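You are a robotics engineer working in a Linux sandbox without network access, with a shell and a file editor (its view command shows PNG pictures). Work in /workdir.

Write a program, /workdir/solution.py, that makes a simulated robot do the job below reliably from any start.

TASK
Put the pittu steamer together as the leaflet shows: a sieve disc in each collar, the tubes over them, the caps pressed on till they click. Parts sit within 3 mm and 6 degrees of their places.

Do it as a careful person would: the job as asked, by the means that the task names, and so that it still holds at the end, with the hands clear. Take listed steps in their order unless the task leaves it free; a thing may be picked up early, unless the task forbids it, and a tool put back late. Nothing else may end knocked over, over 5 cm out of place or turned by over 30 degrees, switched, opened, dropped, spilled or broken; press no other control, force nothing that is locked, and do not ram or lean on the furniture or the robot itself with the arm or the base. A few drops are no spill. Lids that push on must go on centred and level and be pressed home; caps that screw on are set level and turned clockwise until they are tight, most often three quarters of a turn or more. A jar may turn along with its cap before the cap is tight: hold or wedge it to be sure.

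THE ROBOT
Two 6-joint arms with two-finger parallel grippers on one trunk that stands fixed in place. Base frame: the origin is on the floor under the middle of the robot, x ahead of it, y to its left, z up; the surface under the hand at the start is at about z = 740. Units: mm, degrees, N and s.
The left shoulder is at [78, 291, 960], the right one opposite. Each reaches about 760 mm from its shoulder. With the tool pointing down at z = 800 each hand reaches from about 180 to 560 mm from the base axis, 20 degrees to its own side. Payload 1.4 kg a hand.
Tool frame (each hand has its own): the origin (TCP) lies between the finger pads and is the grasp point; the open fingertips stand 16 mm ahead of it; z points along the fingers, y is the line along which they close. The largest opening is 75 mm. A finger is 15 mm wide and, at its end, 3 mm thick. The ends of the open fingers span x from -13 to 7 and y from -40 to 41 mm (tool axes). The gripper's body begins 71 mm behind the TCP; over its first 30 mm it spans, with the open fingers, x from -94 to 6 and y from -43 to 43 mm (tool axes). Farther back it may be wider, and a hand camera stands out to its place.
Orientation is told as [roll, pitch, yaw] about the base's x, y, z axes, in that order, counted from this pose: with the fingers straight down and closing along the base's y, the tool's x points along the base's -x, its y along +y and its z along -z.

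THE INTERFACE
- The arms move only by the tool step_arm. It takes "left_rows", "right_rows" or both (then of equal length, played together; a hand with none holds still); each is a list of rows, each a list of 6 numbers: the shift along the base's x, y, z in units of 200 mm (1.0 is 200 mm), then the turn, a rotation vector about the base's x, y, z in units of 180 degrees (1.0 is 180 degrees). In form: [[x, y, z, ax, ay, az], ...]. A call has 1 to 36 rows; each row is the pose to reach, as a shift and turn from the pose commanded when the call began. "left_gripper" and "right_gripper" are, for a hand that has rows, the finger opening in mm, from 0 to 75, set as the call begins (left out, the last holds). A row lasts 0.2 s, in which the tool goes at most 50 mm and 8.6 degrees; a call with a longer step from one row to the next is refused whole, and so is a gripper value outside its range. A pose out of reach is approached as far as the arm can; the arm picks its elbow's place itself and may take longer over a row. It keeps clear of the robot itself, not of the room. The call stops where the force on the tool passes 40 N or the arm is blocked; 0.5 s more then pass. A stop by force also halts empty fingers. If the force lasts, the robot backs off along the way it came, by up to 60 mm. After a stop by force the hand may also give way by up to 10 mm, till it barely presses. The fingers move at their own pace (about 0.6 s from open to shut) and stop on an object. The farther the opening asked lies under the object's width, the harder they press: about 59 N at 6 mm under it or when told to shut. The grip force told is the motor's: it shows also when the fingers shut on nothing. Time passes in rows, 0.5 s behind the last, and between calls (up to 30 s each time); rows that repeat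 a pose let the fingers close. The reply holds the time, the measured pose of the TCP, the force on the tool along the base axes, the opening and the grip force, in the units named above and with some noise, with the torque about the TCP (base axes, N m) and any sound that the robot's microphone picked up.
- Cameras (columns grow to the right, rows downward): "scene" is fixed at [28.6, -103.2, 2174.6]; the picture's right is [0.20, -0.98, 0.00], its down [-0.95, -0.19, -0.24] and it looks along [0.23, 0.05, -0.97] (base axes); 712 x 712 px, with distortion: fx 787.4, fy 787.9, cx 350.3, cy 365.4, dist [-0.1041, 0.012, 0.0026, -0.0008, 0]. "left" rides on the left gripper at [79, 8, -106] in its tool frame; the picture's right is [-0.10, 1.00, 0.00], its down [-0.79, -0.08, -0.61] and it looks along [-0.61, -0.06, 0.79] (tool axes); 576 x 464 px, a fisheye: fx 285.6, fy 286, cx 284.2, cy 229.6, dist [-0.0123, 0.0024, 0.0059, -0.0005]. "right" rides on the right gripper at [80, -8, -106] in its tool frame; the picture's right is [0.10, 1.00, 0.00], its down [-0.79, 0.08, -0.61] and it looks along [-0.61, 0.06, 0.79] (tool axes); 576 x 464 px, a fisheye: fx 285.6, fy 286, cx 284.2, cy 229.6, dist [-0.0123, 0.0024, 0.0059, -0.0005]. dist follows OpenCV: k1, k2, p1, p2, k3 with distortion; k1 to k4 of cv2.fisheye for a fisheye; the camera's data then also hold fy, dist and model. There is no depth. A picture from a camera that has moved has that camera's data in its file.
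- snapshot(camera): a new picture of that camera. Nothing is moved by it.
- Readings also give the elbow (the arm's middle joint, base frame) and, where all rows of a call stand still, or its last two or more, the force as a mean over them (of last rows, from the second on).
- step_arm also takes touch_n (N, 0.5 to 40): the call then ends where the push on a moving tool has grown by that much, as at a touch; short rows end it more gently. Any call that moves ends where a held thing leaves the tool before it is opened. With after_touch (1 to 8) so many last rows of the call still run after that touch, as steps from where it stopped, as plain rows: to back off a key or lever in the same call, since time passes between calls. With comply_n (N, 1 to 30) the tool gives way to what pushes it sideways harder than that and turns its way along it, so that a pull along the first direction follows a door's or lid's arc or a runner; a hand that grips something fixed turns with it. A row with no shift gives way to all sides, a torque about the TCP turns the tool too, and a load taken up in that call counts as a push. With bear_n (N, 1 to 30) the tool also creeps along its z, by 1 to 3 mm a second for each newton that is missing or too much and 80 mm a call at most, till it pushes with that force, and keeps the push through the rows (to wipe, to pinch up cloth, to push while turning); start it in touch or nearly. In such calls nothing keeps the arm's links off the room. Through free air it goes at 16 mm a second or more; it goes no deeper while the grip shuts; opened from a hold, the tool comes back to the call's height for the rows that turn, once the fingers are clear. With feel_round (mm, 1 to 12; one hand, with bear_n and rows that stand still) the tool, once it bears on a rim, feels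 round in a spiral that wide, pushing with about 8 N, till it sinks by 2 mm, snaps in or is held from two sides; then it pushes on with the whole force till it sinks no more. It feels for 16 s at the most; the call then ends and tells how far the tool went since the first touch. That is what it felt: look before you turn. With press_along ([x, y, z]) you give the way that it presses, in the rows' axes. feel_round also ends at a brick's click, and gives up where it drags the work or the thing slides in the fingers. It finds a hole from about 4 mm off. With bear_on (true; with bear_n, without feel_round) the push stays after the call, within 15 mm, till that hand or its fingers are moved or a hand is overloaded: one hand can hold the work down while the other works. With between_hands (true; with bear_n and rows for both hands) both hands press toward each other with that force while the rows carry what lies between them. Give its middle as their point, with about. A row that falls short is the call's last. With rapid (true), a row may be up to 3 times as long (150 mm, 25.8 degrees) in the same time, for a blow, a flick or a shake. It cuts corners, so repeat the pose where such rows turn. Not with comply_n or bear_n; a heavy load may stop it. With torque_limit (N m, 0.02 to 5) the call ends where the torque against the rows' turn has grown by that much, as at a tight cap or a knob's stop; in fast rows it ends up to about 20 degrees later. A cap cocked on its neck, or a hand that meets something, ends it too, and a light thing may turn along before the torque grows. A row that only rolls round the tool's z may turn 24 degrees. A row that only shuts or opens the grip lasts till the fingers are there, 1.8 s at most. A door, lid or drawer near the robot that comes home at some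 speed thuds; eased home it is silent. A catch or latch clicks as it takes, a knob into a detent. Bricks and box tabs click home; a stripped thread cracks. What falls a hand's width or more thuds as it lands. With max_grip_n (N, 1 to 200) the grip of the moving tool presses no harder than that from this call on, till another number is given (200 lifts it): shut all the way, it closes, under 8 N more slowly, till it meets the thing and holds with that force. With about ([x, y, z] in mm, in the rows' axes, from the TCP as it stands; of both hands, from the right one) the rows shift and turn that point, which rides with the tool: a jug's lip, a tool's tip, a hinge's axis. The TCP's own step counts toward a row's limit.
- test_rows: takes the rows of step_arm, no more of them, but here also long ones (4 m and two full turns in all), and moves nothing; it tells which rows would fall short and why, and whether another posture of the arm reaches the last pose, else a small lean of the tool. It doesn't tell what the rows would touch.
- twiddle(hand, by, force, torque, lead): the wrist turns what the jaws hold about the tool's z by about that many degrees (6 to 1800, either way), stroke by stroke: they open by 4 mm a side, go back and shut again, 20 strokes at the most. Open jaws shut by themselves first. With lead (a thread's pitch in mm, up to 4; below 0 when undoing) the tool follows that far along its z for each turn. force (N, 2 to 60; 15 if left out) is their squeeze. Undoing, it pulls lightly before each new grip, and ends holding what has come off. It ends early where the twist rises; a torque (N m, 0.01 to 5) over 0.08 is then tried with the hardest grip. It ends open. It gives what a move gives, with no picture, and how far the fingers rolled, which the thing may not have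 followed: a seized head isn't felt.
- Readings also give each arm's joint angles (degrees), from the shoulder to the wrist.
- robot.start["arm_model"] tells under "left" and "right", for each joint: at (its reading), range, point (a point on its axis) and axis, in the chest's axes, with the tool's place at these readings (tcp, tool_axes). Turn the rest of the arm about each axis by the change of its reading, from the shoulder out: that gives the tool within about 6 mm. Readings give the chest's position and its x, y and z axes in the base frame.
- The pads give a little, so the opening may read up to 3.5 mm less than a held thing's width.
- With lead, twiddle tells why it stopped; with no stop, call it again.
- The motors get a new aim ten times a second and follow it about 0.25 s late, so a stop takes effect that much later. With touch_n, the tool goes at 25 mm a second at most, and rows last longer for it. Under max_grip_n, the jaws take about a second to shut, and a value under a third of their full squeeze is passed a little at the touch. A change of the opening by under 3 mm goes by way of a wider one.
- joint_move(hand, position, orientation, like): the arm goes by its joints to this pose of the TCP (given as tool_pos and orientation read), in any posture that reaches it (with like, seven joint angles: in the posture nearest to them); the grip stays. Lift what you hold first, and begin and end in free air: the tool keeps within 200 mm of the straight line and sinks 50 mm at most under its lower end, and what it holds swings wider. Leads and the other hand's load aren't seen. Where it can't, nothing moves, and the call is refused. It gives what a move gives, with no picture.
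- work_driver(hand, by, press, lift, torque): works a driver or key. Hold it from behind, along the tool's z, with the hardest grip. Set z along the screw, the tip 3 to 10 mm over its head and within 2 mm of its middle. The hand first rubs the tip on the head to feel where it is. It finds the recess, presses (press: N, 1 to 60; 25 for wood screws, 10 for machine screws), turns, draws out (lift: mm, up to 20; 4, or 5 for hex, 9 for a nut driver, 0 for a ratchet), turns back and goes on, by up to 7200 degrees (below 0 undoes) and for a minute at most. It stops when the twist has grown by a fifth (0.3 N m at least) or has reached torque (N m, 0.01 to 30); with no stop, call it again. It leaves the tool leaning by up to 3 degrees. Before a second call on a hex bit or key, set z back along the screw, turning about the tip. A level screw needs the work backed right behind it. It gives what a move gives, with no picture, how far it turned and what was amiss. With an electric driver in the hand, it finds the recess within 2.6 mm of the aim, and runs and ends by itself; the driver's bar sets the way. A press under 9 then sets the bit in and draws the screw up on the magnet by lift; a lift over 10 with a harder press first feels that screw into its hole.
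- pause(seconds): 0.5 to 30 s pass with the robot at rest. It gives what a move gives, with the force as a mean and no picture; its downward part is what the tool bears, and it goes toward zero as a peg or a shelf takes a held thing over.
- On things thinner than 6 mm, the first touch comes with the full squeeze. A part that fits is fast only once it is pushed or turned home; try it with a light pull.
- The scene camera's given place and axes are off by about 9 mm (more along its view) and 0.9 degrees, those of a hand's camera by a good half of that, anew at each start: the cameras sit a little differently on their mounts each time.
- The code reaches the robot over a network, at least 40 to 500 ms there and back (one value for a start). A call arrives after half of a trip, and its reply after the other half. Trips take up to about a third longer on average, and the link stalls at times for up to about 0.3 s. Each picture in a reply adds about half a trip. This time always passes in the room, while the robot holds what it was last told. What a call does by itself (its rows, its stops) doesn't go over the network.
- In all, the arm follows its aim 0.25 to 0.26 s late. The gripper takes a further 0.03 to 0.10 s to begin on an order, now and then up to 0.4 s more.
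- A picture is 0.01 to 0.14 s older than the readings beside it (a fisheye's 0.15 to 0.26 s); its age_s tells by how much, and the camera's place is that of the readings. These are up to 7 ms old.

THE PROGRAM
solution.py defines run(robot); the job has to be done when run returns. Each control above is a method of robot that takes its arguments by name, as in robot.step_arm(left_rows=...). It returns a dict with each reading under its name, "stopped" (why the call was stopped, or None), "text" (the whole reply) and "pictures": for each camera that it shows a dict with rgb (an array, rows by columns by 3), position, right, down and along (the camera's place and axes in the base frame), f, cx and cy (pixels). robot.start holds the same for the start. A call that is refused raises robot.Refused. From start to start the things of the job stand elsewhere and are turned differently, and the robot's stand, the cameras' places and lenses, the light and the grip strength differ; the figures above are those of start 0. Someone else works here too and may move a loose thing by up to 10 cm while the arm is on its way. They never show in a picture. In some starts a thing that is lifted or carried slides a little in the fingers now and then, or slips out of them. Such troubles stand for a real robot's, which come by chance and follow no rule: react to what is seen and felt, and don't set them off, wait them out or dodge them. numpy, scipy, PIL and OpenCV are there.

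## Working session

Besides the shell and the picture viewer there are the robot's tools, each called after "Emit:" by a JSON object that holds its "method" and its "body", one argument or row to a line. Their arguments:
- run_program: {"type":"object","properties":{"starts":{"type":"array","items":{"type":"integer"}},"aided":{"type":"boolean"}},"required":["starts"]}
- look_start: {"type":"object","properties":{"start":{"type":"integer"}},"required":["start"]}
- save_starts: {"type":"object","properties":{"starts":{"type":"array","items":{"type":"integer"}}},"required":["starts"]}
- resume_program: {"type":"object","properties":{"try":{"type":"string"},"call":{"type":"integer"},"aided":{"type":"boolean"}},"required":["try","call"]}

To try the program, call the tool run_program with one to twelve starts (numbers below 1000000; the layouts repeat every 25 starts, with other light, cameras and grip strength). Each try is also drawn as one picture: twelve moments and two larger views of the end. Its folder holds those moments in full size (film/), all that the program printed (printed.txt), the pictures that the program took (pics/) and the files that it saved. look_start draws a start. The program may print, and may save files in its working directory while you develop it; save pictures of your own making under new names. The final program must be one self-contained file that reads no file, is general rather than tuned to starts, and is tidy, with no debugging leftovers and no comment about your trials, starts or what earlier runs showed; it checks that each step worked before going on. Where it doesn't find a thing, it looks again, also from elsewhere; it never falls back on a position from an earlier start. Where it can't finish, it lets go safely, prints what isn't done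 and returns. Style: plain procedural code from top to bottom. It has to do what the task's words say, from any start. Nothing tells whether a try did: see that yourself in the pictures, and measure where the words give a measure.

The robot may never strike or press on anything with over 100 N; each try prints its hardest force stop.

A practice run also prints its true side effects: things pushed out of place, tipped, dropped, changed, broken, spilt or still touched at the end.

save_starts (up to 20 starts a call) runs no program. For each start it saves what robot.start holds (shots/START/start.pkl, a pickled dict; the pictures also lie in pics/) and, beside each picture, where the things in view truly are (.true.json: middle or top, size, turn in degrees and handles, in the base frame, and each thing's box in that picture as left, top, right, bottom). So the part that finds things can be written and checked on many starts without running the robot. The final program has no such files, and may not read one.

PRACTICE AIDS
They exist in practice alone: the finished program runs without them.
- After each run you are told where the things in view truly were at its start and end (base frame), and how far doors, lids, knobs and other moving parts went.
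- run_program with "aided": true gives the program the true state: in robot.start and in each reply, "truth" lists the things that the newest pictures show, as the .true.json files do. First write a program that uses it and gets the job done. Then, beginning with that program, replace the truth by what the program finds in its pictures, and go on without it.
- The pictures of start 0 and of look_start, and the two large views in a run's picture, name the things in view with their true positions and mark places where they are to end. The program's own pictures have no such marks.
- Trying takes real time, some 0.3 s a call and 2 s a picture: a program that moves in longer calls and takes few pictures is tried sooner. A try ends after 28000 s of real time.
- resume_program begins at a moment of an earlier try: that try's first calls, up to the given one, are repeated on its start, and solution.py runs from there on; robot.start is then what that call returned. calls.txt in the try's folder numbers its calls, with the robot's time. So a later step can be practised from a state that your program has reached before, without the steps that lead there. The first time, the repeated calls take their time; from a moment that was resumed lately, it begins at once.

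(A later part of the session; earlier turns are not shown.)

```bash
cd /workdir; cat src/1_*.py src/2_*.py
```

```text
"""Puts the pittu steamer together: the lid on the pot, a disc in each collar, the tubes, then the caps.

Lengths are in mm and angles in degrees. A pose is a 4 x 4 matrix. A step is six numbers: a shift, and a turn
about the pose's own origin. One Kalman filter holds the errors of both arms, of the cameras and of all parts.
"""
import cv2
import numpy as np
from scipy import ndimage
from scipy.optimize import least_squares
from scipy.sparse.csgraph import dijkstra
from scipy.spatial.transform import Rotation

inv = np.linalg.inv
norm = np.linalg.norm

TABLE = 740.0
UP = np.array([0.0, 0.0, 1.0])
SIDE = {"left": 1, "right": -1}
DOWN = np.diag([-1.0, 1.0, -1.0, 1.0])


# ---------------------------------------------------------------- poses

def shift(x, y, z):
    pose = np.eye(4)
    pose[:3, 3] = x, y, z
    return pose


def turn(axis, degrees):
    """A turn about x, y or z (0, 1, 2); for an array of angles, an array of turns."""
    angle = np.radians(degrees)
    pose = np.tile(np.eye(4), np.shape(angle) + (1, 1))
    i, j = (axis + 1) % 3, (axis + 2) % 3
    pose[..., i, i] = pose[..., j, j] = np.cos(angle)
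    pose[..., j, i] = np.sin(angle)
    pose[..., i, j] = -np.sin(angle)
    return pose


def carry(pose, points):
    return np.asarray(points, float) @ np.swapaxes(pose[..., :3, :3], -1, -2) + (
        pose[..., None, :3, 3] if pose.ndim > 2 else pose[:3, 3])


def nudge(pose, step):
    moved = shift(*(pose[:3, 3] + step[:3]))
    moved[:3, :3] = Rotation.from_rotvec(step[3:], degrees=True).as_matrix() @ pose[:3, :3]
    return moved


def step_between(start, end):
    swing = Rotation.from_matrix(end[:3, :3] @ start[:3, :3].T).as_rotvec(degrees=True)
    return np.r_[end[:3, 3] - start[:3, 3], swing]


def lever(origin, point):
    """Turns a step about origin into the same step about point."""
    matrix = np.eye(6)
    matrix[:3, 3:] = np.radians(np.cross(np.eye(3), point - origin).T)
    return matrix


def in_axes(pose):
    """Turns a step in the pose's axes into a step in the outer axes."""
    return np.kron(np.eye(2), pose[:3, :3])


def tilt_of(pose):
    return np.degrees(np.arccos(np.clip(pose[2, 2], -1, 1)))


def untwisted(pose):
    """The pose without its turn about its own axis, and the heading toward which that axis leans."""
    heading = np.degrees(np.arctan2(pose[1, 2], pose[0, 2]))
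    return shift(*pose[:3, 3]) @ turn(2, heading) @ turn(1, tilt_of(pose)) @ turn(2, -heading), heading


def yaw_of(pose):
    return np.degrees(np.arctan2(pose[1, 0], pose[0, 0]))


def disc_grid(radius, spacing):
    line = np.arange(-radius, radius + 0.01, spacing)
    points = np.stack(np.meshgrid(line, line), -1).reshape(-1, 2)
    return points[norm(points, axis=1) <= radius]


# ---------------------------------------------------------------- the arms' geometry

UPPER_ARM = 264.0
FOREARM = np.hypot(245.0, 60.0)
FOREARM_BEND = np.degrees(np.arctan2(60.0, 245.0))
WRIST_TO_TOOL = np.array([44.0, 0.0, 166.3])
JOINT_LOW = np.array([-100.0, -80.0, 22.0, -84.0, 10.0, -110.0])
JOINT_HIGH = np.array([100.0, 112.0, 150.0, 84.0, 170.0, 110.0])
GRIPPER_WEIGHT = 7.0
GRIPPER_MIDDLE = np.array([-35.0, 0.0, -100.0])
FLEX = np.array([0.0, 0.0, 0.0, 0.8, 0.8, 0.0])
JOINTS, BASE, STRAY, MOUNT, BACKLASH = (slice(i, i + 6) for i in range(0, 30, 6))


def links(hand, base, joints):
    """The frames of the six joints and of the tool, for one posture or an array of them."""
    side, q = SIDE[hand], np.moveaxis(joints, -1, 0)
    frames = [base @ turn(2, -side * q[0])]
    frames.append(frames[-1] @ shift(20, 0, 0) @ turn(1, q[1]))
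    frames.append(frames[-1] @ shift(0, 0, UPPER_ARM) @ turn(1, q[2] - 90))
    frames.append(frames[-1] @ shift(245, 0, 60) @ turn(1, q[3] - 90))
    frames.append(frames[-1] @ shift(0, 0, -74) @ turn(0, side * (q[4] - 90)))
    frames.append(frames[-1] @ turn(2, side * q[5]))
    return frames + [frames[-1] @ DOWN @ shift(*WRIST_TO_TOOL)]


def solve_joints(hand, base, pose):
    """The joint angles for a tool pose, or None where it is out of reach."""
    side, local = SIDE[hand], inv(base) @ pose
    wrist = carry(local, -WRIST_TO_TOOL)
    bearing = np.degrees(np.arctan2(wrist[1], wrist[0]))
    axes = turn(2, -bearing) @ local @ DOWN
    pitch = np.arctan2(axes[0, 2], axes[2, 2])
    out, up = np.hypot(wrist[0], wrist[1]) - 20 + 74 * np.sin(pitch), wrist[2] + 74 * np.cos(pitch)
    span = np.hypot(out, up)
    if not 60 < span < UPPER_ARM + FOREARM:
        return None
    shoulder = np.arctan2(out, up) - np.arccos((span**2 + UPPER_ARM**2 - FOREARM**2) / (2 * span * UPPER_ARM))
    elbow = np.arccos((span**2 - UPPER_ARM**2 - FOREARM**2) / (2 * UPPER_ARM * FOREARM))
    shoulder, elbow = np.degrees(shoulder), np.degrees(elbow) + FOREARM_BEND
    return np.array([-side * bearing, shoulder, elbow, np.degrees(pitch) + 180 - shoulder - elbow,
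                     90 - side * np.degrees(np.arcsin(axes[1, 2])),
                     side * np.degrees(np.arctan2(axes[1, 0], axes[1, 1]))])


def jacobian(hand, frames, point):
    """The step about point that one degree of each joint makes."""
    side = SIDE[hand]
    axes = np.array([sign * frame[:3, axis] for frame, axis, sign
                     in zip(frames, (2, 1, 1, 1, 0, 2), (-side, 1, 1, 1, side, side))])
    origins = np.array([frame[:3, 3] for frame in frames[:6]])
    return np.r_[np.radians(np.cross(axes, point - origins).T), axes.T]


def torques(hand, frames, point, weight):
    """The joint torques (N m) of a weight (N) that hangs at point."""
    return -weight * np.degrees(jacobian(hand, frames, point)[2]) / 1000


def nominal_base(hand):
    return shift(60, 300 * SIDE[hand], 960)


def true_base(arm):
    return nudge(nominal_base(arm["hand"]), arm["error"][BASE])


def load_torques(arm, joints):
    if arm["held"] is None:
        return np.zeros(6)
    frames = links(arm["hand"], nominal_base(arm["hand"]), joints)
    kind = arm["held"]["kind"]
    return torques(arm["hand"], frames, middle_of(kind, frames[-1] @ arm["held"]["pose"]), SHAPES[kind]["weight"])


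def joint_error(arm, joints):
    """How far the links stand from the motors' readings, backlash apart."""
    frames = links(arm["hand"], nominal_base(arm["hand"]), joints)
    own = torques(arm["hand"], frames, carry(frames[-1], GRIPPER_MIDDLE), GRIPPER_WEIGHT)
    return arm["error"][JOINTS] + FLEX * (own + load_torques(arm, joints))


def true_joints(arm):
    return arm["read"] + joint_error(arm, arm["read"]) + arm["play"] * arm["error"][BACKLASH]


def tool_pose(arm, joints=None):
    frames = links(arm["hand"], true_base(arm), true_joints(arm) if joints is None else joints)
    return nudge(frames[-1], arm["error"][STRAY])


def joints_for(arm, pose):
    """The true joint angles that put the tool at pose, or None where they are out of range."""
    joints = solve_joints(arm["hand"], true_base(arm), nudge(pose, -arm["error"][STRAY]))
    if joints is None:
        return None
    motors = joints - arm["error"][JOINTS]
    return joints if (motors > JOINT_LOW).all() and (motors < JOINT_HIGH).all() else None


def aim(point, yaw, lean):
    """The tool pose at point with level jaws, its fingers leaning from straight down toward yaw."""
    return shift(*point) @ turn(2, yaw) @ turn(1, -lean) @ DOWN


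def bearing_of(hand, point):
    return np.degrees(np.arctan2(point[1] - 300 * SIDE[hand], point[0] - 60))


FINGER_CORNERS = np.array([(7.1, 2.8, 14.5), (7.0, 7.2, -10.6), (7.1, 20.2, -42.0), (7.0, 25.0, -72.0),
                           (7.7, 0.0, 16.5), (-6.7, 0.0, 16.4), (-43.5, 0.5, -34.5), (-94.0, 0.0, -65.0),
                           (-6.7, 2.8, 16.0), (7.0, 0.0, -72.0), (-94.0, 12.0, -72.0)])
FINGER_EDGES = ((0, 1, 8), (1, 2, 16), (4, 5, 3), (5, 6, 16))


def along(start, end, count, radius):
    return np.c_[np.linspace(start, end, count), np.full(count, float(radius))]


def gripper_balls(opening, mount):
    """Balls (x, y, z, radius) in the tool's frame that cover the fingers, the gripper's body and its camera."""
    corners = FINGER_CORNERS + (0, opening / 2, 0)
    finger = np.vstack([along(corners[a], corners[b], count, 1) for a, b, count
                        in ((0, 1, 3), (1, 2, 3), (2, 3, 2), (4, 9, 6), (5, 6, 5), (6, 7, 4), (8, 10, 6))])
    body = [along((x, -30, -86), (x, 30, -86), 4, 16) for x in (-80, -56, -32, -8)]
    return np.vstack([finger, finger * (1, -1, 1, 1), *body, along((-44, 0, -115), (-44, 0, -166), 3, 36),
                      along((-15, 0, -140), mount[:3, 3], 6, 8), [(*mount[:3, 3], 16)]])


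def body_balls(arm, joints, opening):
    """The balls of the whole arm in the base frame, for an array of postures."""
    frames = links(arm["hand"], true_base(arm), joints)
    groups = ((frames[1], along((0, 0, 60), (0, 0, UPPER_ARM), 5, 45)),
              (frames[2], along((40, 0, 60), (245, 0, 60), 6, 42)),
              (frames[3], np.vstack([along((0, 0, 0), (0, 0, -74), 3, 42), along((35, 0, -68), (70, 0, -68), 2, 40)])),
              (frames[6], gripper_balls(opening, arm["mount"])))
    return (np.concatenate([carry(frame, balls[:, :3]) for frame, balls in groups], axis=1),
            np.concatenate([balls[:, 3] for _, balls in groups]))


# ---------------------------------------------------------------- the parts' shapes
# Each part stands on z = 0 of its own frame and is round about z.
# rings: (radius, z, look, points, half arc; below 0 for the far side). sides: (radius, z from, z to, look, points).
# under: rings that count only from low down. wall: the (radius, z) line that blocks the view.
# tints: (radius, z, -1 for grey or +1 for redder than the wood). solids: (radius, z from, z to).

EDGE, DARK, RIDGE = 0, 1, 2
COLLARS = [carry(turn(2, 120.0 * i), (52.0, 0, 0)) for i in range(3)]
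SIEVE_FACE, SIEVE_RINGS = 1.7, (9.9, 16.1)
SHAPES = {
    "pot": dict(rings=[(84.4, 81.6, RIDGE, 40, 180), (86.3, 82.0, EDGE, 48, 180)], sides=[(95.0, 36, 44, EDGE, 2)],
                wall=[(70, 0), (88, 20), (93, 40), (84, 74), (84, 80)], tints=[(82, 72, -1), (40, 2, -1)],
                solids=[(96, 0, 60), (88, 60, 82)], radius=96, height=82, weight=5.0),
    "lid": dict(rings=[(92.1, 9.0, EDGE, 56, 180)], sides=[], wall=[(0, 8), (90, 8)],
                tints=[(84, 9, -1), (12, 9, -1)], solids=[(92, 0, 10), (77, 10, 26)],
                radius=92, height=26, weight=3.0),
    "collar": dict(rings=[(23.0, 24.9, RIDGE, 18, 180), (5.4, 10.1, DARK, 8, 180), (15.5, 20.5, EDGE, 10, 180)],
                   sides=[(24.2, 14, 22, EDGE, 2)], wall=[(23, 10), (23, 24), (21, 20), (16.2, 20), (16.2, 10)],
                   tints=[]),
    "disc": dict(rings=[(20.8, 1.7, EDGE, 32, 180), (5.6, 21.0, EDGE, 8, 180)], sides=[(5.6, 10, 19, EDGE, 2)],
                 wall=[(19.5, 0), (19.5, 1.2), (4.6, 1.2), (4.6, 19.5), (0, 19.5)], tints=[(16, 1.7, -1)],
                 solids=[(21, 0, 2), (6, 2, 22)], radius=21, height=22, weight=0.2),
    "tube": dict(rings=[(27.4, 2.5, RIDGE, 32, 180), (25.3, 125.0, EDGE, 32, 180), (29.7, 30.2, EDGE, 8, 80),
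                        (26.6, 90.2, EDGE, 6, 60)],
                 sides=[(30.1, 34, 86, EDGE, 7), (26.4, 96, 122, EDGE, 4), (26.2, 8, 22, EDGE, 2)],
                 wall=[(25, 0), (25, 30), (29, 30), (29, 90), (25, 90), (25, 124)],
                 tints=[(30, 45, 1), (30, 75, 1)], solids=[(30, 0, 92), (27, 92, 125)],
                 radius=30, height=125, weight=1.5),
    "cap": dict(rings=[(28.8, 12.2, EDGE, 36, 180), (9.8, 27.9, DARK, 8, -70), (8.3, 15.6, DARK, 4, 70)],
                sides=[(9.6, 22, 28, DARK, 3), (28.7, 2, 10, EDGE, 2)], under=[(28.8, 0.0, EDGE, 30, 180)],
                wall=[(27.5, 0), (27.5, 11.5), (5.5, 11.5), (5.5, 21), (8.5, 21), (8.5, 27), (0, 27)],
                tints=[(20, 12.3, -1)], solids=[(29.5, 0, 13), (10, 13, 31)], radius=30, height=31, weight=0.5),
}


def pieces(kind):
    own = [(SHAPES[kind], np.zeros(3))]
    return own + [(SHAPES["collar"], centre) for centre in COLLARS] if kind == "lid" else own


def part_pose(part):
    """The pose in the base frame; a held part's own pose is kept in the tool's frame."""
    return part["pose"] if part["arm"] is None else tool_pose(part["arm"]) @ part["pose"]


def hides(kind, points, eye):
    """Which points the part hides from eye, all in the part's frame."""
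    way = eye - points
    length = norm(way, axis=1)[:, None]
    way = way / length
    hidden = np.zeros(len(points), bool)
    for shape, centre in pieces(kind):
        wall, start = np.array(shape["wall"], float), points - centre
        (r0, z0), (r1, z1) = wall[:-1].T, wall[1:].T
        rise = np.where(z1 == z0, 0.01, z1 - z0)
        at, slope = r0 + (r1 - r0) / rise * (start[:, 2:] - z0), (r1 - r0) / rise * way[:, 2:]
        a = (way[:, :2] ** 2).sum(1)[:, None] - slope**2 + 1e-12
        b = (start[:, :2] * way[:, :2]).sum(1)[:, None] - at * slope
        square = b * b - a * ((start[:, :2] ** 2).sum(1)[:, None] - at**2)
        for sign in (1, -1):
            reach = (sign * np.sqrt(np.maximum(square, 0)) - b) / a
            share = (start[:, 2:] + reach * way[:, 2:] - z0) / rise
            hidden |= ((square > 0) & (reach > 2.0) & (reach < length) & (share >= 0) & (share <= 1)).any(1)
    return hidden


def circle(angles):
    return np.c_[np.cos(angles), np.sin(angles), np.zeros(len(angles))]


def outline(kind, eye):
    """The marks of a part that show from eye: rows of point, outward normal, look and tint, in its frame."""
    rows = []
    for shape, centre in pieces(kind):
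        near = eye - centre
        bearing, span = np.arctan2(near[1], near[0]), np.hypot(near[0], near[1])
        for radius, z, look, count, arc in shape["rings"] + shape.get("under", []) * int(near[2] < 0.3 * span):
            if arc == 180 and 0 < near[2] - z < 0.3 * (span - radius):
                count, arc = count // 2, -80
            out = circle(bearing + np.pi * (arc < 0) + np.radians(arc) * ((2 * np.arange(count) + 1) / count - 1))
            points = out * radius + UP * z
            normals = np.cross(np.cross(UP, out), near - points) * (1 if near[2] > z else -1)
            rows.append(np.c_[points + centre, normals / norm(normals, axis=1)[:, None], [(look, 0)] * count])
        for radius, low, high, look, count in shape["sides"]:
            if span > 1.2 * radius:
                out = circle(bearing + np.repeat([1, -1], count) * np.arccos(radius / span))
                heights = np.tile(np.linspace(low, high, count), 2)[:, None]
                rows.append(np.c_[out * radius + UP * heights + centre, out, [(look, 0)] * (2 * count)])
        for radius, z, tint in shape["tints"]:
            out = circle(bearing + np.arange(12) * np.pi / 6)
            rows.append(np.c_[out * radius + UP * z + centre, out, [(EDGE, tint)] * 12])
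    rows = np.vstack(rows)
    return rows[~hides(kind, rows[:, :3], eye)]


def placed(marks, pose):
    return np.c_[carry(pose, marks[:, :3]), marks[:, 3:6] @ pose[:3, :3].T, marks[:, 6:]]


def skin(kind):
< truncated lines 329-551 >
...pose"][:3, 3]
    face = carry(pose, np.dstack([*np.meshgrid(line, line), np.full((len(line), len(line)), SIEVE_FACE)]))
    light = sample(shot["colour"][..., 0], pixels(shot, face), cv2.INTER_CUBIC)
    xx, yy, xy = (ndimage.gaussian_filter(light, 4, order) for order in ((2, 0), (0, 2), (1, 1)))
    dip = ((xx + yy) / 2 - np.hypot((xx - yy) / 2, xy)) * (sample(shot["mask"], pixels(shot, face)) > 0.99)
    dip *= dip == ndimage.maximum_filter(dip, 13)
    holes = face[dip > max(0.5 * np.sort(dip, None)[-8], 0)]
    if len(holes) < 11:
        return None

    def misfit(step):
        back = inv(nudge(pose, np.r_[step, 0]))
        start, rays = carry(back, eye), (holes - eye) @ back[:3, :3].T
        out = norm(start[:2] + rays[:, :2] * (SIEVE_FACE - start[2]) / rays[:, 2:], axis=1)
        return np.r_[out - np.where(out < np.mean(SIEVE_RINGS), *SIEVE_RINGS), step[2:] / 40]

    centre = max(disc_grid(8, 0.7), key=lambda offset: np.exp(-misfit(np.r_[offset, 0, 0, 0]) ** 2).sum())
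    fit = min((least_squares(misfit, np.r_[centre, 0, tilt], loss="arctan", f_scale=0.4) for tilt in disc_grid(6, 6)),
              key=lambda trial: trial.cost)
    count = (abs(fit.fun[:-3]) < 0.35).sum()
    log("  sieve", fit.x, count, "of", len(holes), level=2)  #dev
    if count < max(11, 0.55 * len(holes)):
        return None
    return nudge(pose, np.r_[fit.x, 0]), np.pad(fit.jac.T @ fit.jac / 0.12**2, (0, 1))


# ---------------------------------------------------------------- the filter

ARM_MEAN = np.array([[0, 0.9, 0.1, 0.4, 0, 0], [1, 0, 0, 0, -1.15, 0], [0, 0, 0, 0, 0, 0], [0, 0, 2, 0, 0, 0],
                     [0.05, 0.02, 0.01, 0.02, 0.03, 0.02]]).ravel()
ARM_SPREAD = np.array([[0.7, 0.5, 0.4, 2.3, 1.8, 2.0], [3, 2.5, 2, 0.2, 0.3, 0.1], [0.5, 0.5, 0.5, 0.1, 0.1, 0.1],
                       [4.5, 3.5, 6, 0.3, 0.3, 0.3], [0.06, 0.05, 0.05, 0.06, 0.08, 0.08]]).ravel()
GOOD_FIT, CLEAR_FIT = 0.3, 0.55


def states(owner):
    return slice(owner["slot"], owner["slot"] + owner["size"])


def forget(job, part, spread):
    """Cuts a part's ties to the other estimates and gives it this covariance."""
    job["spread"][states(part), :] = job["spread"][:, states(part)] = 0
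    job["spread"][states(part), states(part)] = spread


def arm_effect(job, arm, point):
    """The step about point by which the tool is off, for each state of the filter."""
    base = true_base(arm)
    frames = links(arm["hand"], base, true_joints(arm))
    effect = np.zeros((6, len(job["spread"])))
    moves = jacobian(arm["hand"], frames, point)
    effect[:, states(arm)] = np.c_[moves, lever(base[:3, 3], point), lever(frames[-1][:3, 3], point),
                                   np.zeros((6, 6)), moves * arm["play"]]
    return effect


def camera_effect(job, camera, point):
    swing = lever(camera_pose(job, camera)[:3, 3], point)
    if camera == "scene":
        effect = np.zeros((6, len(job["spread"])))
        effect[:, states(job["scene"])] = swing
        return effect
    arm = job["arms"][camera]
    effect = arm_effect(job, arm, point)
    effect[:, states(arm)][:, MOUNT] = swing @ in_axes(tool_pose(arm))
    return effect


def part_effect(job, part):
    if part["arm"] is None:
        effect = np.zeros((6, len(job["spread"])))
        effect[:, states(part)] = np.eye(6)
        return effect
    effect = arm_effect(job, part["arm"], part_pose(part)[:3, 3])
    effect[:, states(part)] = in_axes(tool_pose(part["arm"]))
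    return effect


def measurement_noise(shot, origin, step, info):
    """The covariance of a fit, with room for the errors that its marks share."""
    sight = origin - shot["pose"][:3, 3]
    noise = 3 * inv(info + np.eye(6) * 1e-5) + np.diag([0.2, 0.2, 0.2, 0.12, 0.12, 0.12]) ** 2
    noise[:3, :3] += np.outer(sight, sight) * 0.004**2
    noise[:3, :3] += np.eye(3) * ((0.15 * norm(sight) / shot["lens"]["f"]) ** 2 + (0.03 * norm(step[:3])) ** 2)
    return noise


def correct(job, effect, step, noise):
    """The Kalman update for a measured step, of which effect tells how it follows from the states."""
    gain = job["spread"] @ effect.T @ inv(effect @ job["spread"] @ effect.T + noise)
    change = gain @ step
    job["spread"] -= gain @ effect @ job["spread"]
    job["spread"] = (job["spread"] + job["spread"].T) / 2
    for owner in (*job["arms"].values(), job["scene"]):
        owner["error"] = owner["error"] + change[states(owner)]
    for part in job["parts"]:
        if part["pose"] is not None:
            part["pose"] = nudge(part["pose"], change[states(part)])


def unbiased(step, info, spread):
    """Takes the pull of the prior back out of a fitted step."""
    return step + inv(info + np.eye(6) * 1e-5) @ np.linalg.solve(spread + np.eye(6) * 1e-9, step)


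def fit_mount(job, shot):
    """Finds how a hand's camera sits on its mount from the fingers that it shows."""
    arm = job["arms"][shot["camera"]]
    tool = tool_pose(arm)
    marks = finger_outline(arm["opening"], carry(inv(tool), shot["pose"][:3, 3]))
    effect = arm_effect(job, arm, tool[:3, 3]) - camera_effect(job, arm["hand"], tool[:3, 3])
    spread = effect @ job["spread"] @ effect.T
    step, info, quality = fit_pose(shot, lambda at: placed(marks, at), tool, spread, job["random"])
    if quality > GOOD_FIT:
        correct(job, effect, unbiased(step, info, spread), 2 * inv(info + np.eye(6) * 1e-5) + np.eye(6) * 0.1**2)
    return quality > GOOD_FIT


def blockers_of(job, part):
    return [(other["kind"], part_pose(other)) for other in known(job) if other is not part]


def slack_of(part, amount):
    """The covariance of how far a part may have got from its estimate; a held one slides and turns between the pads."""
    turning, little = 2.0 * (part["kind"] == "lid"), min(amount, 2.0) / amount
    if part["arm"] is not None:
        swing = lever(UP * part["arm"]["plan"]["grip"]["ahead"], part["pose"][:3, 3])
        rolling = 2.5 if part["kind"] == "pot" else 0.4
        return swing @ np.diag([1.0, 0.3 * little, 1.0, rolling * little, 1.2, 0.4 * little]) ** 2 @ swing.T * amount**2
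    if astray(part):
        swing = lever(middle_of(part["kind"], part["pose"]), part["pose"][:3, 3])
        return swing @ np.diag([1.0, 1.0, 0.8 * little, 1.2 * little, 1.2 * little, 1.5]) ** 2 @ swing.T * amount**2
    if part["seat"] is None:
        return np.diag([1.0, 1.0, 0.3 * turning, 0.25 * turning, 0.25 * turning, turning]) ** 2 * amount**2
    if part["done"]:
        return np.diag([0.6, 0.6, 0.2 * little, 0.3 * little, 0.3 * little, turning / 2]) ** 2 * amount**2
    return np.diag([1.0, 1.0, 1.5 * little, 1.5 * little, 1.5 * little, turning]) ** 2 * amount**2


def shows_hole(shot, pose):
    """Whether the dark hole of a collar shows where a disc at pose would cover it."""
    hole, rim = disc_grid(3, 1.5), circle(np.arange(12) * np.pi / 6) * 23 + UP * 4
    light = [sample(shot["colour"][..., 0], pixels(shot, carry(pose, points)))
             for points in (np.c_[hole, np.full(len(hole), -11.0)], rim)]
    log("  hole", round(np.median(light[0]) / np.median(light[1]), 2), level=2)  #dev
    return np.median(light[0]) < 0.25 * np.median(light[1])


def locate(job, shot, part, amount):
    """Fits a part near its estimate, with so much slack.

    Returns the fit, False where the part is not there, or None where the picture cannot tell.
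    """
    shot["pose"] = camera_pose(job, shot["camera"])
    pose, kind, slack = part_pose(part), part["kind"], slack_of(part, amount)
    origin, eye = pose[:3, 3], shot["pose"][:3, 3]
    blockers = [(other, at) for other, at in blockers_of(job, part) if may_hide(eye, pose, kind, at, other)]
    marks, share = marks_of(shot, kind, pose, blockers)
    if share < 0.25 or len(marks) < 18 or SHAPES[kind]["radius"] * shot["lens"]["f"] / norm(origin - eye) < 7:
        return None
    effect = part_effect(job, part) - camera_effect(job, shot["camera"], origin)
    expected = effect @ job["spread"] @ effect.T + np.eye(6) * 1e-4
    own = effect[:, states(part)]
    spread = expected + own @ slack @ own.T + np.diag([0.4, 0.4, 0.4, 0.1, 0.1, 0.1]) ** 2
    step, info, quality = fit_pose(shot, lambda at: marks_of(shot, kind, at, blockers)[0], pose, spread, job["random"])
    measured = unbiased(step, info, spread)
    face_shows = norm(origin - eye) < min(250, 5 * carry(inv(pose), eye)[2])
    sieve = kind == "disc" and face_shows and fit_sieve(shot, nudge(pose, step))
    if sieve:
        step = measured = step_between(pose, sieve[0])
        info, quality = sieve[1], 0.9
    elif kind == "disc" and part["seat"]:
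        return False if share > 0.7 and shows_hole(shot, pose) else None
    part["quality"] = quality  #dev
    if quality < (GOOD_FIT if amount < 4 else CLEAR_FIT - 0.1):
        return False if share > 0.6 else None
    return dict(pose=nudge(pose, step), quality=quality, effect=effect, expected=expected, spread=spread, slack=slack,
                step=measured, noise=measurement_noise(shot, origin, step, info))


def track(job, shot, part, amounts):
    """Locates a part, with more and more slack till the fit is clear, and learns from that.

    A part that lies far from its estimate is taken to have moved. Returns what locate does.
    """
    fit = locate(job, shot, part, amounts[0])
    for amount in amounts[1:]:
        if fit is False or fit and fit["quality"] < CLEAR_FIT:
            trial = locate(job, shot, part, amount)
            fit = trial if trial and trial["quality"] > (fit and fit["quality"]) + 0.1 else fit
    if fit:
        surprise = fit["step"] @ np.linalg.solve(fit["expected"] + fit["noise"], fit["step"])
        part["surprise"], part["quality"] = surprise, fit["quality"]  #dev
        if surprise > 25:
            job["spread"][states(part), states(part)] += fit["slack"]
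            surprise = fit["step"] @ np.linalg.solve(fit["spread"] + fit["noise"], fit["step"])
        correct(job, fit["effect"], fit["step"], fit["noise"] * max(1.0, surprise / 12))
    return fit


def may_hide(eye, pose, kind, other_pose, other_kind):
    """Whether the other part is near enough to the line of sight to hide some of this one."""
    (middle, reach), (other, other_reach) = [
        (middle_of(name, at), np.hypot(SHAPES[name]["radius"], SHAPES[name]["height"] / 2))
        for at, name in ((pose, kind), (other_pose, other_kind))]
    share = np.clip((other - eye) @ (middle - eye) / norm(middle - eye) ** 2, 0, 1)
    return norm(eye + share * (middle - eye) - other) < reach + other_reach


# ---------------------------------------------------------------- finding things on the table

CELL = 4.0
TILE = 16
AREA_CORNER = np.array([190.0, -670.0])
AREA_CELLS = (11 * TILE, 20 * TILE)


def cell_places():
    return np.moveaxis(np.indices(AREA_CELLS), 0, -1) * CELL + AREA_CORNER


def score_map(shot, kind, blockers, rest, region):
    """For each cell of the region, how well the part would match there and how much the picture counts.

    rest is the part's pose where it lies over the origin.
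    """
    places, scores, counts = cell_places(), np.zeros(AREA_CELLS), np.zeros(AREA_CELLS)
    eye = shot["pose"][:3, 3]
    for i in range(0, AREA_CELLS[0], TILE):
        for j in range(0, AREA_CELLS[1], TILE):
            tile = np.s_[i:i + TILE, j:j + TILE]
            cells = np.c_[places[tile].reshape(-1, 2), np.zeros(TILE * TILE)]
            pose, offsets = shift(*cells.mean(0)) @ rest, cells - cells.mean(0)
            middle = middle_of(kind, pose)
            size = SHAPES[kind]["radius"] * shot["lens"]["f"] / norm(middle - eye)
            if size < 7 or not region[tile].any() or not sample(shot["mask"], pixels(shot, middle + offsets[::5])).any():
                continue
            marks = outline(kind, carry(inv(pose), eye))
            if kind == "lid":
                marks = marks[(norm(marks[:, :2], axis=1) > 80) | (marks[:, 7] != 0)]
            marks = placed(marks[::1 + len(marks) // 60], pose)
            points = offsets[:, None] + marks[:, :3]
            few = points[:, ::6].reshape(-1, 3)
            free = sample(shot["mask"], pixels(shot, few)) > 0.99
            for other, at in blockers:
                if may_hide(eye, pose, "pot", at, other):
                    free &= ~hides(other, carry(inv(at), few), carry(inv(at), eye))
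            share = free.reshape(len(cells), -1).mean(1)
            scores[tile] = (match(shot, marks, points, shot["cues"]) / np.maximum(share, 0.6)).reshape(TILE, TILE)
            counts[tile] = (np.clip(2 * share - 0.6, 0, 1) * min(size / 14, 1)).reshape(TILE, TILE)
    return scores, counts * region


def best_cells(scores, count, apart):
    """The count highest peaks of a map, as (place, score)."""
    places, scores, peaks = cell_places(), scores.copy(), []
    for _ in range(count):
        cell = np.unravel_index(scores.argmax(), scores.shape)
        peaks.append((places[cell], scores[cell]))
        scores[norm(places - places[cell], axis=2) < apart] = -1
    return peaks


def on_wood(shot, kind, place):
    """Whether the table shows round a part at place, unlike round a drawing or a thing beyond its edge."""
    ring = circle(np.arange(24) * np.pi / 12) * (SHAPES[kind]["radius"] + 12) + (*place, TABLE)
    spots = pixels(shot, ring)[sample(shot["mask"], pixels(shot, ring)) > 0.99]
    return (sample(shot["cues"], spots)[:, 2] > -0.7).sum() > 0.3 * len(spots)


def best_turn(shot, kind, pose):
    """The pose, a lid's turned about its axis as it matches best, and its score, which is less if much is hidden."""
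    options = []
    for yaw in range(-60, 60, 6) if kind == "lid" else (0,):
        turned = pose @ turn(2, float(yaw))
        marks, share = marks_of(shot, kind, turned)
        trials = marks[:, :3] + np.c_[disc_grid(4, 2), np.zeros(13)][:, None]
        score = match(shot, marks, trials, shot["cues"]).max() if len(marks) >= 14 else 0.0
        options.append((turned, score * min(share / 0.8, 1)))
    return max(options, key=lambda option: option[1])


def polish(shots, kind, pose, blockers, random):
    """The pose near this one that matches all the pictures best, and its score."""
    freedom = np.array([1, 1, 1, 1.5, 1.5, 1.5] if pose[2, 3] > TABLE + 1 else [1, 1, 0, 0, 0, 1.5])
    for width in (4.0, 3.0, 2.0, 1.2, 0.7):
        steps = np.vstack([np.zeros(6), random.normal(size=(400, 6)) * freedom * width])
        middle, total, weights = middle_of(kind, pose), np.zeros(len(steps)), 0.5
        for shot in shots:
            marks, share = marks_of(shot, kind, pose, blockers)
            per_mm = shot["lens"]["f"] / norm(middle - shot["pose"][:3, 3])
            weight = np.clip(2 * share - 0.6, 0, 1) * min(per_mm, 1) ** 2 * 2
            if len(marks) >= 14:
                total += weight * match_steps(shot, marks, middle, steps, 0.7 * per_mm * width)
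                weights += weight
        pose = shift(*middle) @ nudge(np.eye(4), steps[total.argmax()]) @ shift(*-middle) @ pose
    return pose, total.max() / weights
```

```bash
cd /workdir; sed -n 325,356p src/1_*.py; echo ------; sed -n 1,200p src/2_*.py
```

```text
    return np.c_[carry(pose, marks[:, :3]), marks[:, 3:6] @ pose[:3, :3].T, marks[:, 6:]]


def skin(kind):
    """Points on the outside of a part, in its frame."""
    solids = SHAPES[kind]["solids"]
    floor = disc_grid(solids[0][0] - 5, 25)
    rings = [circle(np.linspace(0, 2 * np.pi, int(radius / 4) + 4, endpoint=False)) * radius + UP * z
             for radius, low, high in solids for z in np.linspace(low, high, int((high - low) / 30) + 2)]
    return np.vstack(rings + [np.c_[floor, np.zeros(len(floor))]])


def middle_of(kind, pose):
    return carry(pose, UP * SHAPES[kind]["height"] / 2)


def resting(kind, support, tilt):
    """The pose of a part that lies over the origin at this tilt, its lowest point at the height of support."""
    pose = turn(1, float(tilt)) @ shift(0, 0, -SHAPES[kind]["height"] / 2)
    return shift(0, 0, support - carry(pose, skin(kind))[:, 2].min()) @ pose


def finger_outline(opening, eye):
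    """The marks of the two fingers, in the tool's frame."""
    rows = []
    for side in (1, -1):
        corners = (FINGER_CORNERS + (0, opening / 2, 0)) * (1, side, 1)
        for a, b, count in FINGER_EDGES:
            points = np.linspace(corners[a], corners[b], count + 2)[1:-1]
            normals = np.cross(corners[b] - corners[a], eye - points)
            rows.append(np.c_[points, normals / norm(normals, axis=1)[:, None], [(EDGE, 0)] * count])
    return np.vstack(rows)
------


# ---------------------------------------------------------------- pictures

def project(lens, points):
    """Pixels of points given in the camera's frame."""
    x, y, z, k = points[..., 0], points[..., 1], points[..., 2], lens["dist"]
    if lens["model"] == "fisheye":
        out = np.hypot(x, y) + 1e-6
        angle = np.arctan2(out, z)
        bent = np.minimum(angle * angle, 2.0)
        scale = angle * (1 + bent * (k[0] + bent * (k[1] + bent * (k[2] + bent * k[3])))) / out
        u, v = x * scale, y * scale
    else:
        a, b = x / z, y / z
        bent = np.minimum(a * a + b * b, 1.5)
        scale = 1 + bent * (k[0] + bent * (k[1] + bent * k[4]))
        u = a * scale + 2 * k[2] * a * b + k[3] * (bent + 2 * a * a)
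        v = b * scale + k[2] * (bent + 2 * b * b) + 2 * k[3] * a * b
    return np.stack([lens["f"] * u + lens["cx"], lens["fy"] * v + lens["cy"]], -1)


def pixels(shot, points):
    return project(shot["lens"], carry(inv(shot["pose"]), points))


def sample(image, where, method=cv2.INTER_LINEAR):
    """The image's values at an array of pixels; zero outside it."""
    flat = where.reshape(-1, 2).astype(np.float32)
    padded = np.vstack([flat, np.zeros((-len(flat) % 256, 2), np.float32)]).reshape(-1, 256, 2)
    if not len(flat):
        return np.zeros(where.shape[:-1] + image.shape[2:])
    values = cv2.remap(image, padded, None, method).reshape((-1,) + image.shape[2:])
    return values[:len(flat)].reshape(where.shape[:-1] + image.shape[2:])


def read_camera(picture):
    pose = shift(*picture["position"])
    pose[:3, :3] = Rotation.from_matrix(np.array([picture[key] for key in ("right", "down", "along")]).T).as_matrix()
    return pose


def camera_pose(job, camera):
    if camera == "scene":
        return nudge(job["scene"]["pose"], job["scene"]["error"])
    arm = job["arms"][camera]
    return tool_pose(arm) @ nudge(arm["mount"], arm["error"][MOUNT])


def open_view(job, shot):
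    """1 where the picture shows the room, 0 where the robot itself or the lens's rim is in the way."""
    lens, mask = shot["lens"], np.ones(shot["colour"].shape[:2], np.uint8)
    for hand, arm in job["arms"].items():
        if hand == shot["camera"]:
            to_camera = inv(nudge(arm["mount"], arm["error"][MOUNT]))
            mask &= cv2.circle(np.zeros_like(mask), (int(lens["cx"]), int(lens["cy"])), 300, 1, -1)
            body = [(x, y, z) for x in (-94, 7) for y in (-43, 43) for z in (-70, -101)]
            body += [(-10, y, -150) for y in (-35, 35)]
            fingers = [(FINGER_CORNERS + (0, arm["opening"] / 2, 0)) * (1, side, 1) for side in (1, -1)]
            for corners in fingers + [body]:
                spots = project(lens, carry(to_camera, corners))
                cv2.fillConvexPoly(mask, cv2.convexHull(spots.astype(np.int32)), 0)
        else:
            centres, radii = body_balls(arm, true_joints(arm)[None], arm["opening"])
            sizes = (radii + 8) * lens["f"] / norm(centres[0] - shot["pose"][:3, 3], axis=1)
            for (u, v), size in zip(pixels(shot, centres[0]), sizes):
                cv2.circle(mask, (int(u), int(v)), int(size), 0, -1)
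    return cv2.erode(mask, np.ones((7, 7), np.uint8), borderValue=0).astype(np.float32)


def prepare(job, camera, picture, fingers_too=False):
    """A picture with what the fits need: colour, edge directions, and redness beside the table's wood."""
    red, green, blue = np.moveaxis(picture["rgb"].astype(np.float32), -1, 0)
    light = (red + green + blue) / 3
    colour = cv2.GaussianBlur(np.dstack([light, 1.2 * (red - blue), 0.6 * (red - 2 * green + blue)]), (0, 0), 0.6)
    redness = np.log(cv2.GaussianBlur(red + 4, (0, 0), 0.9) / cv2.GaussianBlur(blue + 4, (0, 0), 0.9))
    lens = {key: picture[key] for key in ("f", "fy", "cx", "cy", "model")}
    lens["dist"] = [float(k) for k in picture["dist"]]
    shot = dict(camera=camera, lens=lens, colour=colour, pose=camera_pose(job, camera))
    shot["mask"] = open_view(job, shot)
    if camera not in job["wood"]:
        spots = pixels(shot, np.c_[disc_grid(300, 12) * (0.6, 1.5) + (480, 0), np.full(len(disc_grid(300, 12)), TABLE)])
        spots = spots[sample(shot["mask"], spots) > 0.99]
        reds = sample(redness, spots)
        wooden = reds > np.percentile(reds, 80) - 0.15
        job["wood"][camera] = np.median(sample(light, spots)[wooden]), np.median(reds[wooden])
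    shot["colour"] /= job["wood"][camera][0]
    across, down = cv2.Sobel(colour, -1, 1, 0) / 8, cv2.Sobel(colour, -1, 0, 1) / 8
    xx, yy, xy = (across * across).sum(2), (down * down).sum(2), (across * down).sum(2)
    tensor = cv2.GaussianBlur(np.dstack([xx - yy, 2 * xy, xx + yy]), (0, 0), 0.9)
    tint = np.clip((redness - job["wood"][camera][1]) / 0.25, -1, 1)
    shot["cues"] = np.dstack([tensor[..., :2] / (tensor[..., 2:] + 0.03**2), tint])
    if not fingers_too:
        shot["cues"] *= shot["mask"][..., None]
    return shot


def marks_of(shot, kind, pose, blockers=()):
    """A part's marks in the base frame, without those that the picture cannot show, and the share that is left.

    The face of an overturned part mirrors the table, so its tint does not count.
    """
    eye = shot["pose"][:3, 3]
    marks = placed(outline(kind, carry(inv(pose), eye)), pose)
    marks = marks[(marks[:, 7] == 0) | (pose[2, 2] > -0.4)]
    free = sample(shot["mask"], pixels(shot, marks[:, :3])) > 0.99
    for other, other_pose in blockers:
        if free.any():
            back = inv(other_pose)
            free[free] = ~hides(other, carry(back, marks[free, :3]), carry(back, eye))
    return marks[free], free.mean() if len(free) else 0.0


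def match(shot, marks, points, cues):
    """How well the edges and the tints agree with the picture, for each trial place of the marks' points."""
    normals = pixels(shot, marks[:, :3] + marks[:, 3:6]) - pixels(shot, marks[:, :3])
    double = 2 * np.arctan2(normals[:, 1], normals[:, 0])
    values, edge = sample(cues, pixels(shot, points.astype(np.float32))), marks[:, 7] == 0
    edges = (values[:, edge, 0] * np.cos(double[edge]) + values[:, edge, 1] * np.sin(double[edge])).sum(1)
    tints = (values[:, ~edge, 2] * marks[~edge, 7]).sum(1) + 0.5
    return edges / max(edge.sum(), 12) * np.clip(0.45 + 0.7 * tints / ((~edge).sum() + 1), 0.1, 1)


def match_steps(shot, marks, origin, steps, blur):
    """The match for each of many steps about origin, with the picture's cues blurred by so many pixels."""
    few, swings = marks[::1 + len(marks) // 70], Rotation.from_rotvec(steps[:, 3:], degrees=True).as_matrix()
    points = (few[:, :3] - origin) @ swings.transpose(0, 2, 1) + (origin + steps[:, :3])[:, None]
    return match(shot, few, points, cv2.GaussianBlur(shot["cues"], (0, 0), blur) if blur > 0.8 else shot["cues"])


def find_edges(shot, marks, window):
    """Pixels from each mark to its edge, pixels per mm there, and how distinct the edge is."""
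    spots = pixels(shot, marks[:, :3])
    normals = pixels(shot, marks[:, :3] + marks[:, 3:6] * 0.1) - spots
    scale = norm(normals, axis=1)
    normals /= scale[:, None]
    offsets = np.arange(-window - 1.5, window + 1.51, 0.5)
    lines = spots[:, None] + normals[:, None] * offsets[:, None]
    beside = normals[:, None, ::-1] * (1, -1)
    profile = sum(sample(shot["colour"], lines + beside * k, cv2.INTER_CUBIC) for k in (-1, 0, 1)) / 3
    slope, light = profile[:, 4:-2] - profile[:, 2:-4], profile[..., 0]
    inner, outer = light[:, 3:-3] - light[:, :-6], light[:, 3:-3] - light[:, 6:]
    ridge = np.minimum(inner, outer) / 2 + (inner + outer) / 4
    response = np.choose(marks[:, 6:7].astype(int), [norm(slope, axis=2), slope[..., 0], ridge])
    before, here, after, offsets = response[:, :-2], response[:, 1:-1], response[:, 2:], offsets[4:-4]
    peaks = np.where((here >= before) & (here >= after), np.maximum(here, 0), 0)
    best = np.arange(len(marks)), (np.sqrt(peaks) * (1 - 0.6 * (offsets / window) ** 2)).argmax(1)
    bend = np.minimum(before[best] - 2 * here[best] + after[best], -1e-6)
    found = offsets[best[1]] + 0.5 * np.clip(0.5 * (before[best] - after[best]) / bend, -0.5, 0.5)
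    return found, scale * 10, peaks[best] ** 2 / (peaks[best] ** 2 + 0.06**2)


def shift_per_step(marks, origin):
    """How far each mark moves along its normal for a step about origin."""
    return np.c_[marks[:, 3:6], np.radians(np.cross(marks[:, :3] - origin, marks[:, 3:6]))]


def fit_pose(shot, marks_at, pose, spread, random):
    """Fits an outline to the picture, near pose as far as the covariance spread allows.

    Returns the step from pose, the information that the picture gives on it, and the quality of the fit.
    """
    step, values, vectors = np.zeros(6), *np.linalg.eigh(spread)
    root = vectors * np.sqrt(np.maximum(values, 0))
    marks = marks_at(pose)
    if len(marks) < 14:
        return step, np.zeros((6, 6)), 0.0
    per_mm = shot["lens"]["f"] / norm(marks[:, :3].mean(0) - shot["pose"][:3, 3])
    doubt = per_mm * norm(shift_per_step(marks, pose[:3, 3]) @ root, axis=1).max()
    width = 1.6
    while doubt * width > 1.5 and len(marks) >= 14:
        reach = doubt * width
        steps = np.vstack([np.zeros(6), random.normal(size=(int(min(150 + 4 * reach**2, 3000)), 6)) @ root.T * width])
        step = step + steps[match_steps(shot, marks, pose[:3, 3] + step[:3], steps, min(reach / 10, 2.5)).argmax()]
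        marks = marks_at(nudge(pose, step))
        width *= 0.3
    for window in (5, 4, 3, 2, 2) if doubt > 2 else (3, 2, 2):
        moved = nudge(pose, step)
        marks = marks_at(moved)
        edges = marks[marks[:, 7] == 0]
        if len(edges) < 12:
            return step, np.zeros((6, 6)), 0.0
        found, scale, distinct = find_edges(shot, edges, window)
        noise = window / 3
        weights = distinct / (1 + (found / noise) ** 2) / noise**2
        rows = shift_per_step(edges, moved[:3, 3]) * scale[:, None]
        info = rows.T @ (rows * weights[:, None])
        step = spread @ np.linalg.solve(np.eye(6) + info @ spread, rows.T @ (weights * found) + info @ step)
    marks = marks_at(nudge(pose, step))
    return step, info, match(shot, marks, marks[None, :, :3], shot["cues"])[0]


def fit_sieve(shot, pose):
    """Fits a disc to the two rings of its holes. Returns its pose and the information on it, or None."""
    line, eye = np.arange(-26, 26.1, 0.25), shot["pose"][:3, 3]
    face = carry(pose, np.dstack([*np.meshgrid(line, line), np.full((len(line), len(line)), SIEVE_FACE)]))
    light = sample(shot["colour"][..., 0], pixels(shot, face), cv2.INTER_CUBIC)
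    xx, yy, xy = (ndimage.gaussian_filter(light, 4, order) for order in ((2, 0), (0, 2), (1, 1)))
    dip = ((xx + yy) / 2 - np.hypot((xx - yy) / 2, xy)) * (sample(shot["mask"], pixels(shot, face)) > 0.99)
    dip *= dip == ndimage.maximum_filter(dip, 13)
```

```bash
cd /workdir; cat src/3_*.py src/4_*.py
```

```text
# ---------------------------------------------------------------- the state of the job

def known(job, kind=None):
    return [part for part in job["parts"] if part["pose"] is not None and kind in (None, part["kind"])]


def seated(job, kind=None):
    return [part for part in known(job, kind) if part["done"]]


def loose(job, kind=None):
    return [part for part in known(job, kind) if not part["done"]]


def missing(job, kind=None):
    return [part for part in job["parts"] if part["pose"] is None and kind in (None, part["kind"])]


def next_kind(job):
    """The kind of part whose turn it is, or None when all are seated."""
    return next((part["kind"] for part in job["parts"][1:] if not part["done"]), None)


def astray(part):
    """Whether the part has fallen over or lies on another."""
    return part["seat"] is None and part["arm"] is None and part["pose"][2, 3] > TABLE + 12


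def stack_of(part):
    """The part and all that it sits on."""
    return [] if part is None else [part] + stack_of(part["seat"] and part["seat"][0])


def give_up(part):
    """Notes that it is not known any more where the part is."""
    if part["arm"] is not None:
        part["arm"]["held"] = None
    part.update(pose=None, arm=None, seat=None, done=False)


def read_pose(reply, hand):
    pose = shift(*reply[hand + "_tool_pos"])
    pose[:3, :3] = Rotation.from_euler("xyz", reply[hand + "_orientation"], degrees=True).as_matrix()
    return pose @ DOWN


def note(job, reply):
    """Takes over the readings of a reply."""
    job["clicked"] |= "snap" in str(reply.get("heard"))
    for hand, arm in job["arms"].items():
        read = solve_joints(hand, nominal_base(hand), read_pose(reply, hand))
        listed = np.delete(reply[hand + "_joint angles"], 2)
        read = listed if read is None or abs(read - listed).max() > 0.5 else read
        moved = np.where(abs(read - arm["read"]) > 0.06, read - arm["read"], 0)
        arm["play"] = np.clip(arm["play"] - moved / np.maximum(arm["error"][BACKLASH], 0.05), -1, 1)
        arm["read"], arm["opening"] = read, float(reply[hand + "_gripper_width"])
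        arm["force"] = np.array(reply[hand + "_ft_force"], float)
        kept = np.exp(-(norm(moved) + 0.3) / 25)
        stray = arm["slot"] + np.arange(arm["size"])[STRAY]
        weight = 0 if arm["held"] is None else SHAPES[arm["held"]["kind"]]["weight"]
        arm["error"][STRAY] *= kept
        job["spread"][stray, :] *= kept
        job["spread"][:, stray] *= kept
        job["spread"][stray, stray] += (1 - kept**2) * (ARM_SPREAD[STRAY] * (1.3 + weight / 2)) ** 2
    return reply


def begin(robot):
    """The job's state at the start: nothing found yet, nothing calibrated."""
    start = robot.start
    kinds = ["pot", "lid"] + ["disc"] * 3 + ["tube"] * 3 + ["cap"] * 3
    parts = [dict(kind=kind, slot=66 + 6 * i, size=6, pose=None, arm=None, seat=None, done=False,
                  moves=0, hunts=[], failed=[]) for i, kind in enumerate(kinds)]
    job = dict(robot=robot, parts=parts, arms={}, random=np.random.default_rng(1), wood={}, clicked=False,
               clutter=np.zeros(AREA_CELLS, bool), inside=np.full(AREA_CELLS, np.inf), leeway=0.0,
               ignored=[], barred=[],
               scene=dict(slot=60, size=6, error=np.zeros(6), pose=read_camera(start["pictures"]["scene"])),
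               spread=np.diag(np.r_[ARM_SPREAD, ARM_SPREAD, 8, 8, 12, 0.8, 0.8, 0.8, np.zeros(6 * len(kinds))] ** 2))
    for i, hand in enumerate(SIDE):
        read = np.delete(start[hand + "_joint angles"], 2)
        job["arms"][hand] = dict(hand=hand, slot=30 * i, size=30, error=ARM_MEAN.copy(), read=read, held=None,
                                 play=np.zeros(6), command=read, friction=FRICTION.copy(), droop=DROOP.copy(),
                                 mount=inv(read_pose(start, hand)) @ read_camera(start["pictures"][hand]))
        wrist_pitch, base_x = 30 * i + 3, 30 * i + 6
        tie = np.eye(len(job["spread"]))
        tie[base_x, wrist_pitch] = 4.2
        job["spread"] = tie @ job["spread"] @ tie.T
    note(job, start)
    return job


# ---------------------------------------------------------------- moving the soft joints
# A joint moves only once its command leads it by its friction (in degrees). The commands allow for that and
# for the load, and each free move refines the figures.

STIFFNESS = np.array([1.4, 1.4, 1.4, 0.175, 0.175, 0.175])
FRICTION = np.array([0.48, 0.68, 0.62, 1.0, 1.0, 0.85])
FRICTION_PER_LOAD = 0.15
DROOP = np.array([0.0, -0.1, 0.0, 0.0, 0.0, 0.0])
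LINK_WEIGHTS = ((1, (0, 0, 140), 12.0), (2, (130, 0, 50), 10.0), (3, (0, 0, -50), 5.0),
                (6, GRIPPER_MIDDLE, GRIPPER_WEIGHT))
ROW_UNITS = np.array([200.0] * 3 + [180.0] * 3)


def motor_pose(hand, joints):
    return links(hand, nominal_base(hand), joints)[-1]


def friction_at(arm, joints):
    frames = links(arm["hand"], nominal_base(arm["hand"]), joints)
    borne = sum(torques(arm["hand"], frames, carry(frames[link], middle), weight) * (np.arange(6) <= link)
                for link, middle, weight in LINK_WEIGHTS)
    return arm["friction"] + FRICTION_PER_LOAD * abs(borne + load_torques(arm, joints)) / STIFFNESS


def at_ease(arm):
    """The command that leaves every joint in the middle of its friction."""
    return arm["read"] + arm["droop"] - load_torques(arm, arm["read"]) / STIFFNESS


def take_command(job, arm, joints):
    """Sets the command outright, where it is not known any more."""
    pose = motor_pose(arm["hand"], joints)
    angles = Rotation.from_matrix((pose @ DOWN)[:3, :3]).as_euler("xyz", degrees=True)
    arm["command"] = joints
    try:
        note(job, job["robot"].joint_move(hand=arm["hand"], position=pose[:3, 3].tolist(), orientation=angles.tolist(),
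                                          like=np.insert(joints, 2, 0.0).tolist()))
    except job["robot"].Refused as refusal:
        log("joint_move refused", refusal)  #dev
        return False
    return True


def send(job, arm, commands, opening=None):
    """Plays joint commands, one a row. Returns why the arm was stopped, or None."""
    hand, rows, last = arm["hand"], [], arm["command"]
    for command in commands:
        step = step_between(motor_pose(hand, last), motor_pose(hand, command))
        count = int(max(norm(step[:3]) / 45, norm(step[3:]) / 7.7)) + 1
        rows += list(np.linspace(last, command, count + 1)[1:])
        last = command
    for first in range(0, len(rows), 36):
        origin, batch = motor_pose(hand, arm["command"]), rows[first:first + 36]
        order = {hand + "_rows": [(step_between(origin, motor_pose(hand, row)) / ROW_UNITS).tolist() for row in batch]}
        if opening is not None:
            order[hand + "_gripper"] = float(opening)
        reply = note(job, job["robot"].step_arm(**order))
        arm["command"], arm["reply"] = batch[-1], reply
        if reply["stopped"]:
            log("STOPPED", reply["stopped"], reply["text"][:300])  #dev
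            take_command(job, arm, at_ease(arm))
            return reply["stopped"]
    return None


def set_jaws(job, arm, opening):
    return send(job, arm, [at_ease(arm)] * 4, opening)


def glide(job, arm, waypoints, speed=40.0, opening=None, free=True):
    """Moves smoothly through true joint angles at up to speed mm a row. Returns why it was stopped, or None."""
    corners = np.vstack([true_joints(arm), waypoints])
    legs = np.abs(np.diff(corners, axis=0))
    lengths = np.r_[0, np.cumsum(np.maximum(norm(legs[:, :3] * (8, 8, 6), axis=1), legs[:, 3:].max(1) * 6) + 1e-6)]
    share = np.linspace(0, 1, int(1.5 * lengths[-1] / speed + np.sqrt(lengths[-1]) / 5) + 3)[1:]
    reached = lengths[-1] * share**2 * (3 - 2 * share)
    push, last, commands = np.zeros(6), corners[0], []
    for joints in np.array([np.interp(reached, lengths, column) for column in corners.T]).T:
        push, last = np.clip(push + (joints - last) / 0.08, -1, 1), joints
        play = ((1 - abs(push)) * arm["play"] - push) * arm["error"][BACKLASH]
        motors = joints - joint_error(arm, joints - arm["error"][JOINTS]) - play
        lead = push * friction_at(arm, motors)
        commands.append(motors + lead + arm["droop"] - load_torques(arm, motors) / STIFFNESS)
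    stopped = send(job, arm, commands + commands[-1:] * 3 + [commands[-1] - lead], opening)
    miss = arm["read"] - motors
    log("  glide", arm["hand"][0], len(commands), "push", push.round(1), "miss", miss, level=2)  #dev
    if free and not stopped:
        if abs(miss).max() > 4:
            take_command(job, arm, at_ease(arm))
            return "held back"
        miss = np.clip(miss, -0.6, 0.6) * (abs(push) == 1)
        arm["droop"] -= 0.15 * miss
        arm["friction"] = np.clip(arm["friction"] - 0.15 * miss * push, 0.5 * FRICTION, 1.7 * FRICTION)
    return stopped


def settle(job, arm, joints, point, within, tries=5):
    """Corrects the posture till a point that rides with the tool is within so many mm of its aim, seen from above.

    The last millimetres are left to the wrist, whose steps are the finest.
    """
    wanted = tool_pose(arm, joints)
    for attempt in range(tries + 1):
        now = true_joints(arm)
        pose = tool_pose(arm)
        off, swing = carry(wanted, point) - carry(pose, point), norm(step_between(pose, wanted)[3:])
        log("  settle", attempt, off, round(swing, 2), level=2)  #dev
        if norm(off[:2]) < within and abs(off[2]) < 1.5 * within + 0.5 and swing < 1.6:
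            return True
        if attempt == tries:
            break
        moves = jacobian(arm["hand"], links(arm["hand"], true_base(arm), now), carry(pose, point))[:3, 3:5]
        trim = np.linalg.lstsq(moves[:2], off[:2], rcond=None)[0]
        by_wrist = norm(trim) < 1.0 and abs(off[2] - moves[2] @ trim) < 1.5 * within + 0.3 and swing < 1.0
        goal = now + np.r_[0, 0, 0, trim, 0] if by_wrist else joints
        if glide(job, arm, [np.where(abs(goal - now) > 0.08, goal, now)]):
            break
    return False
```

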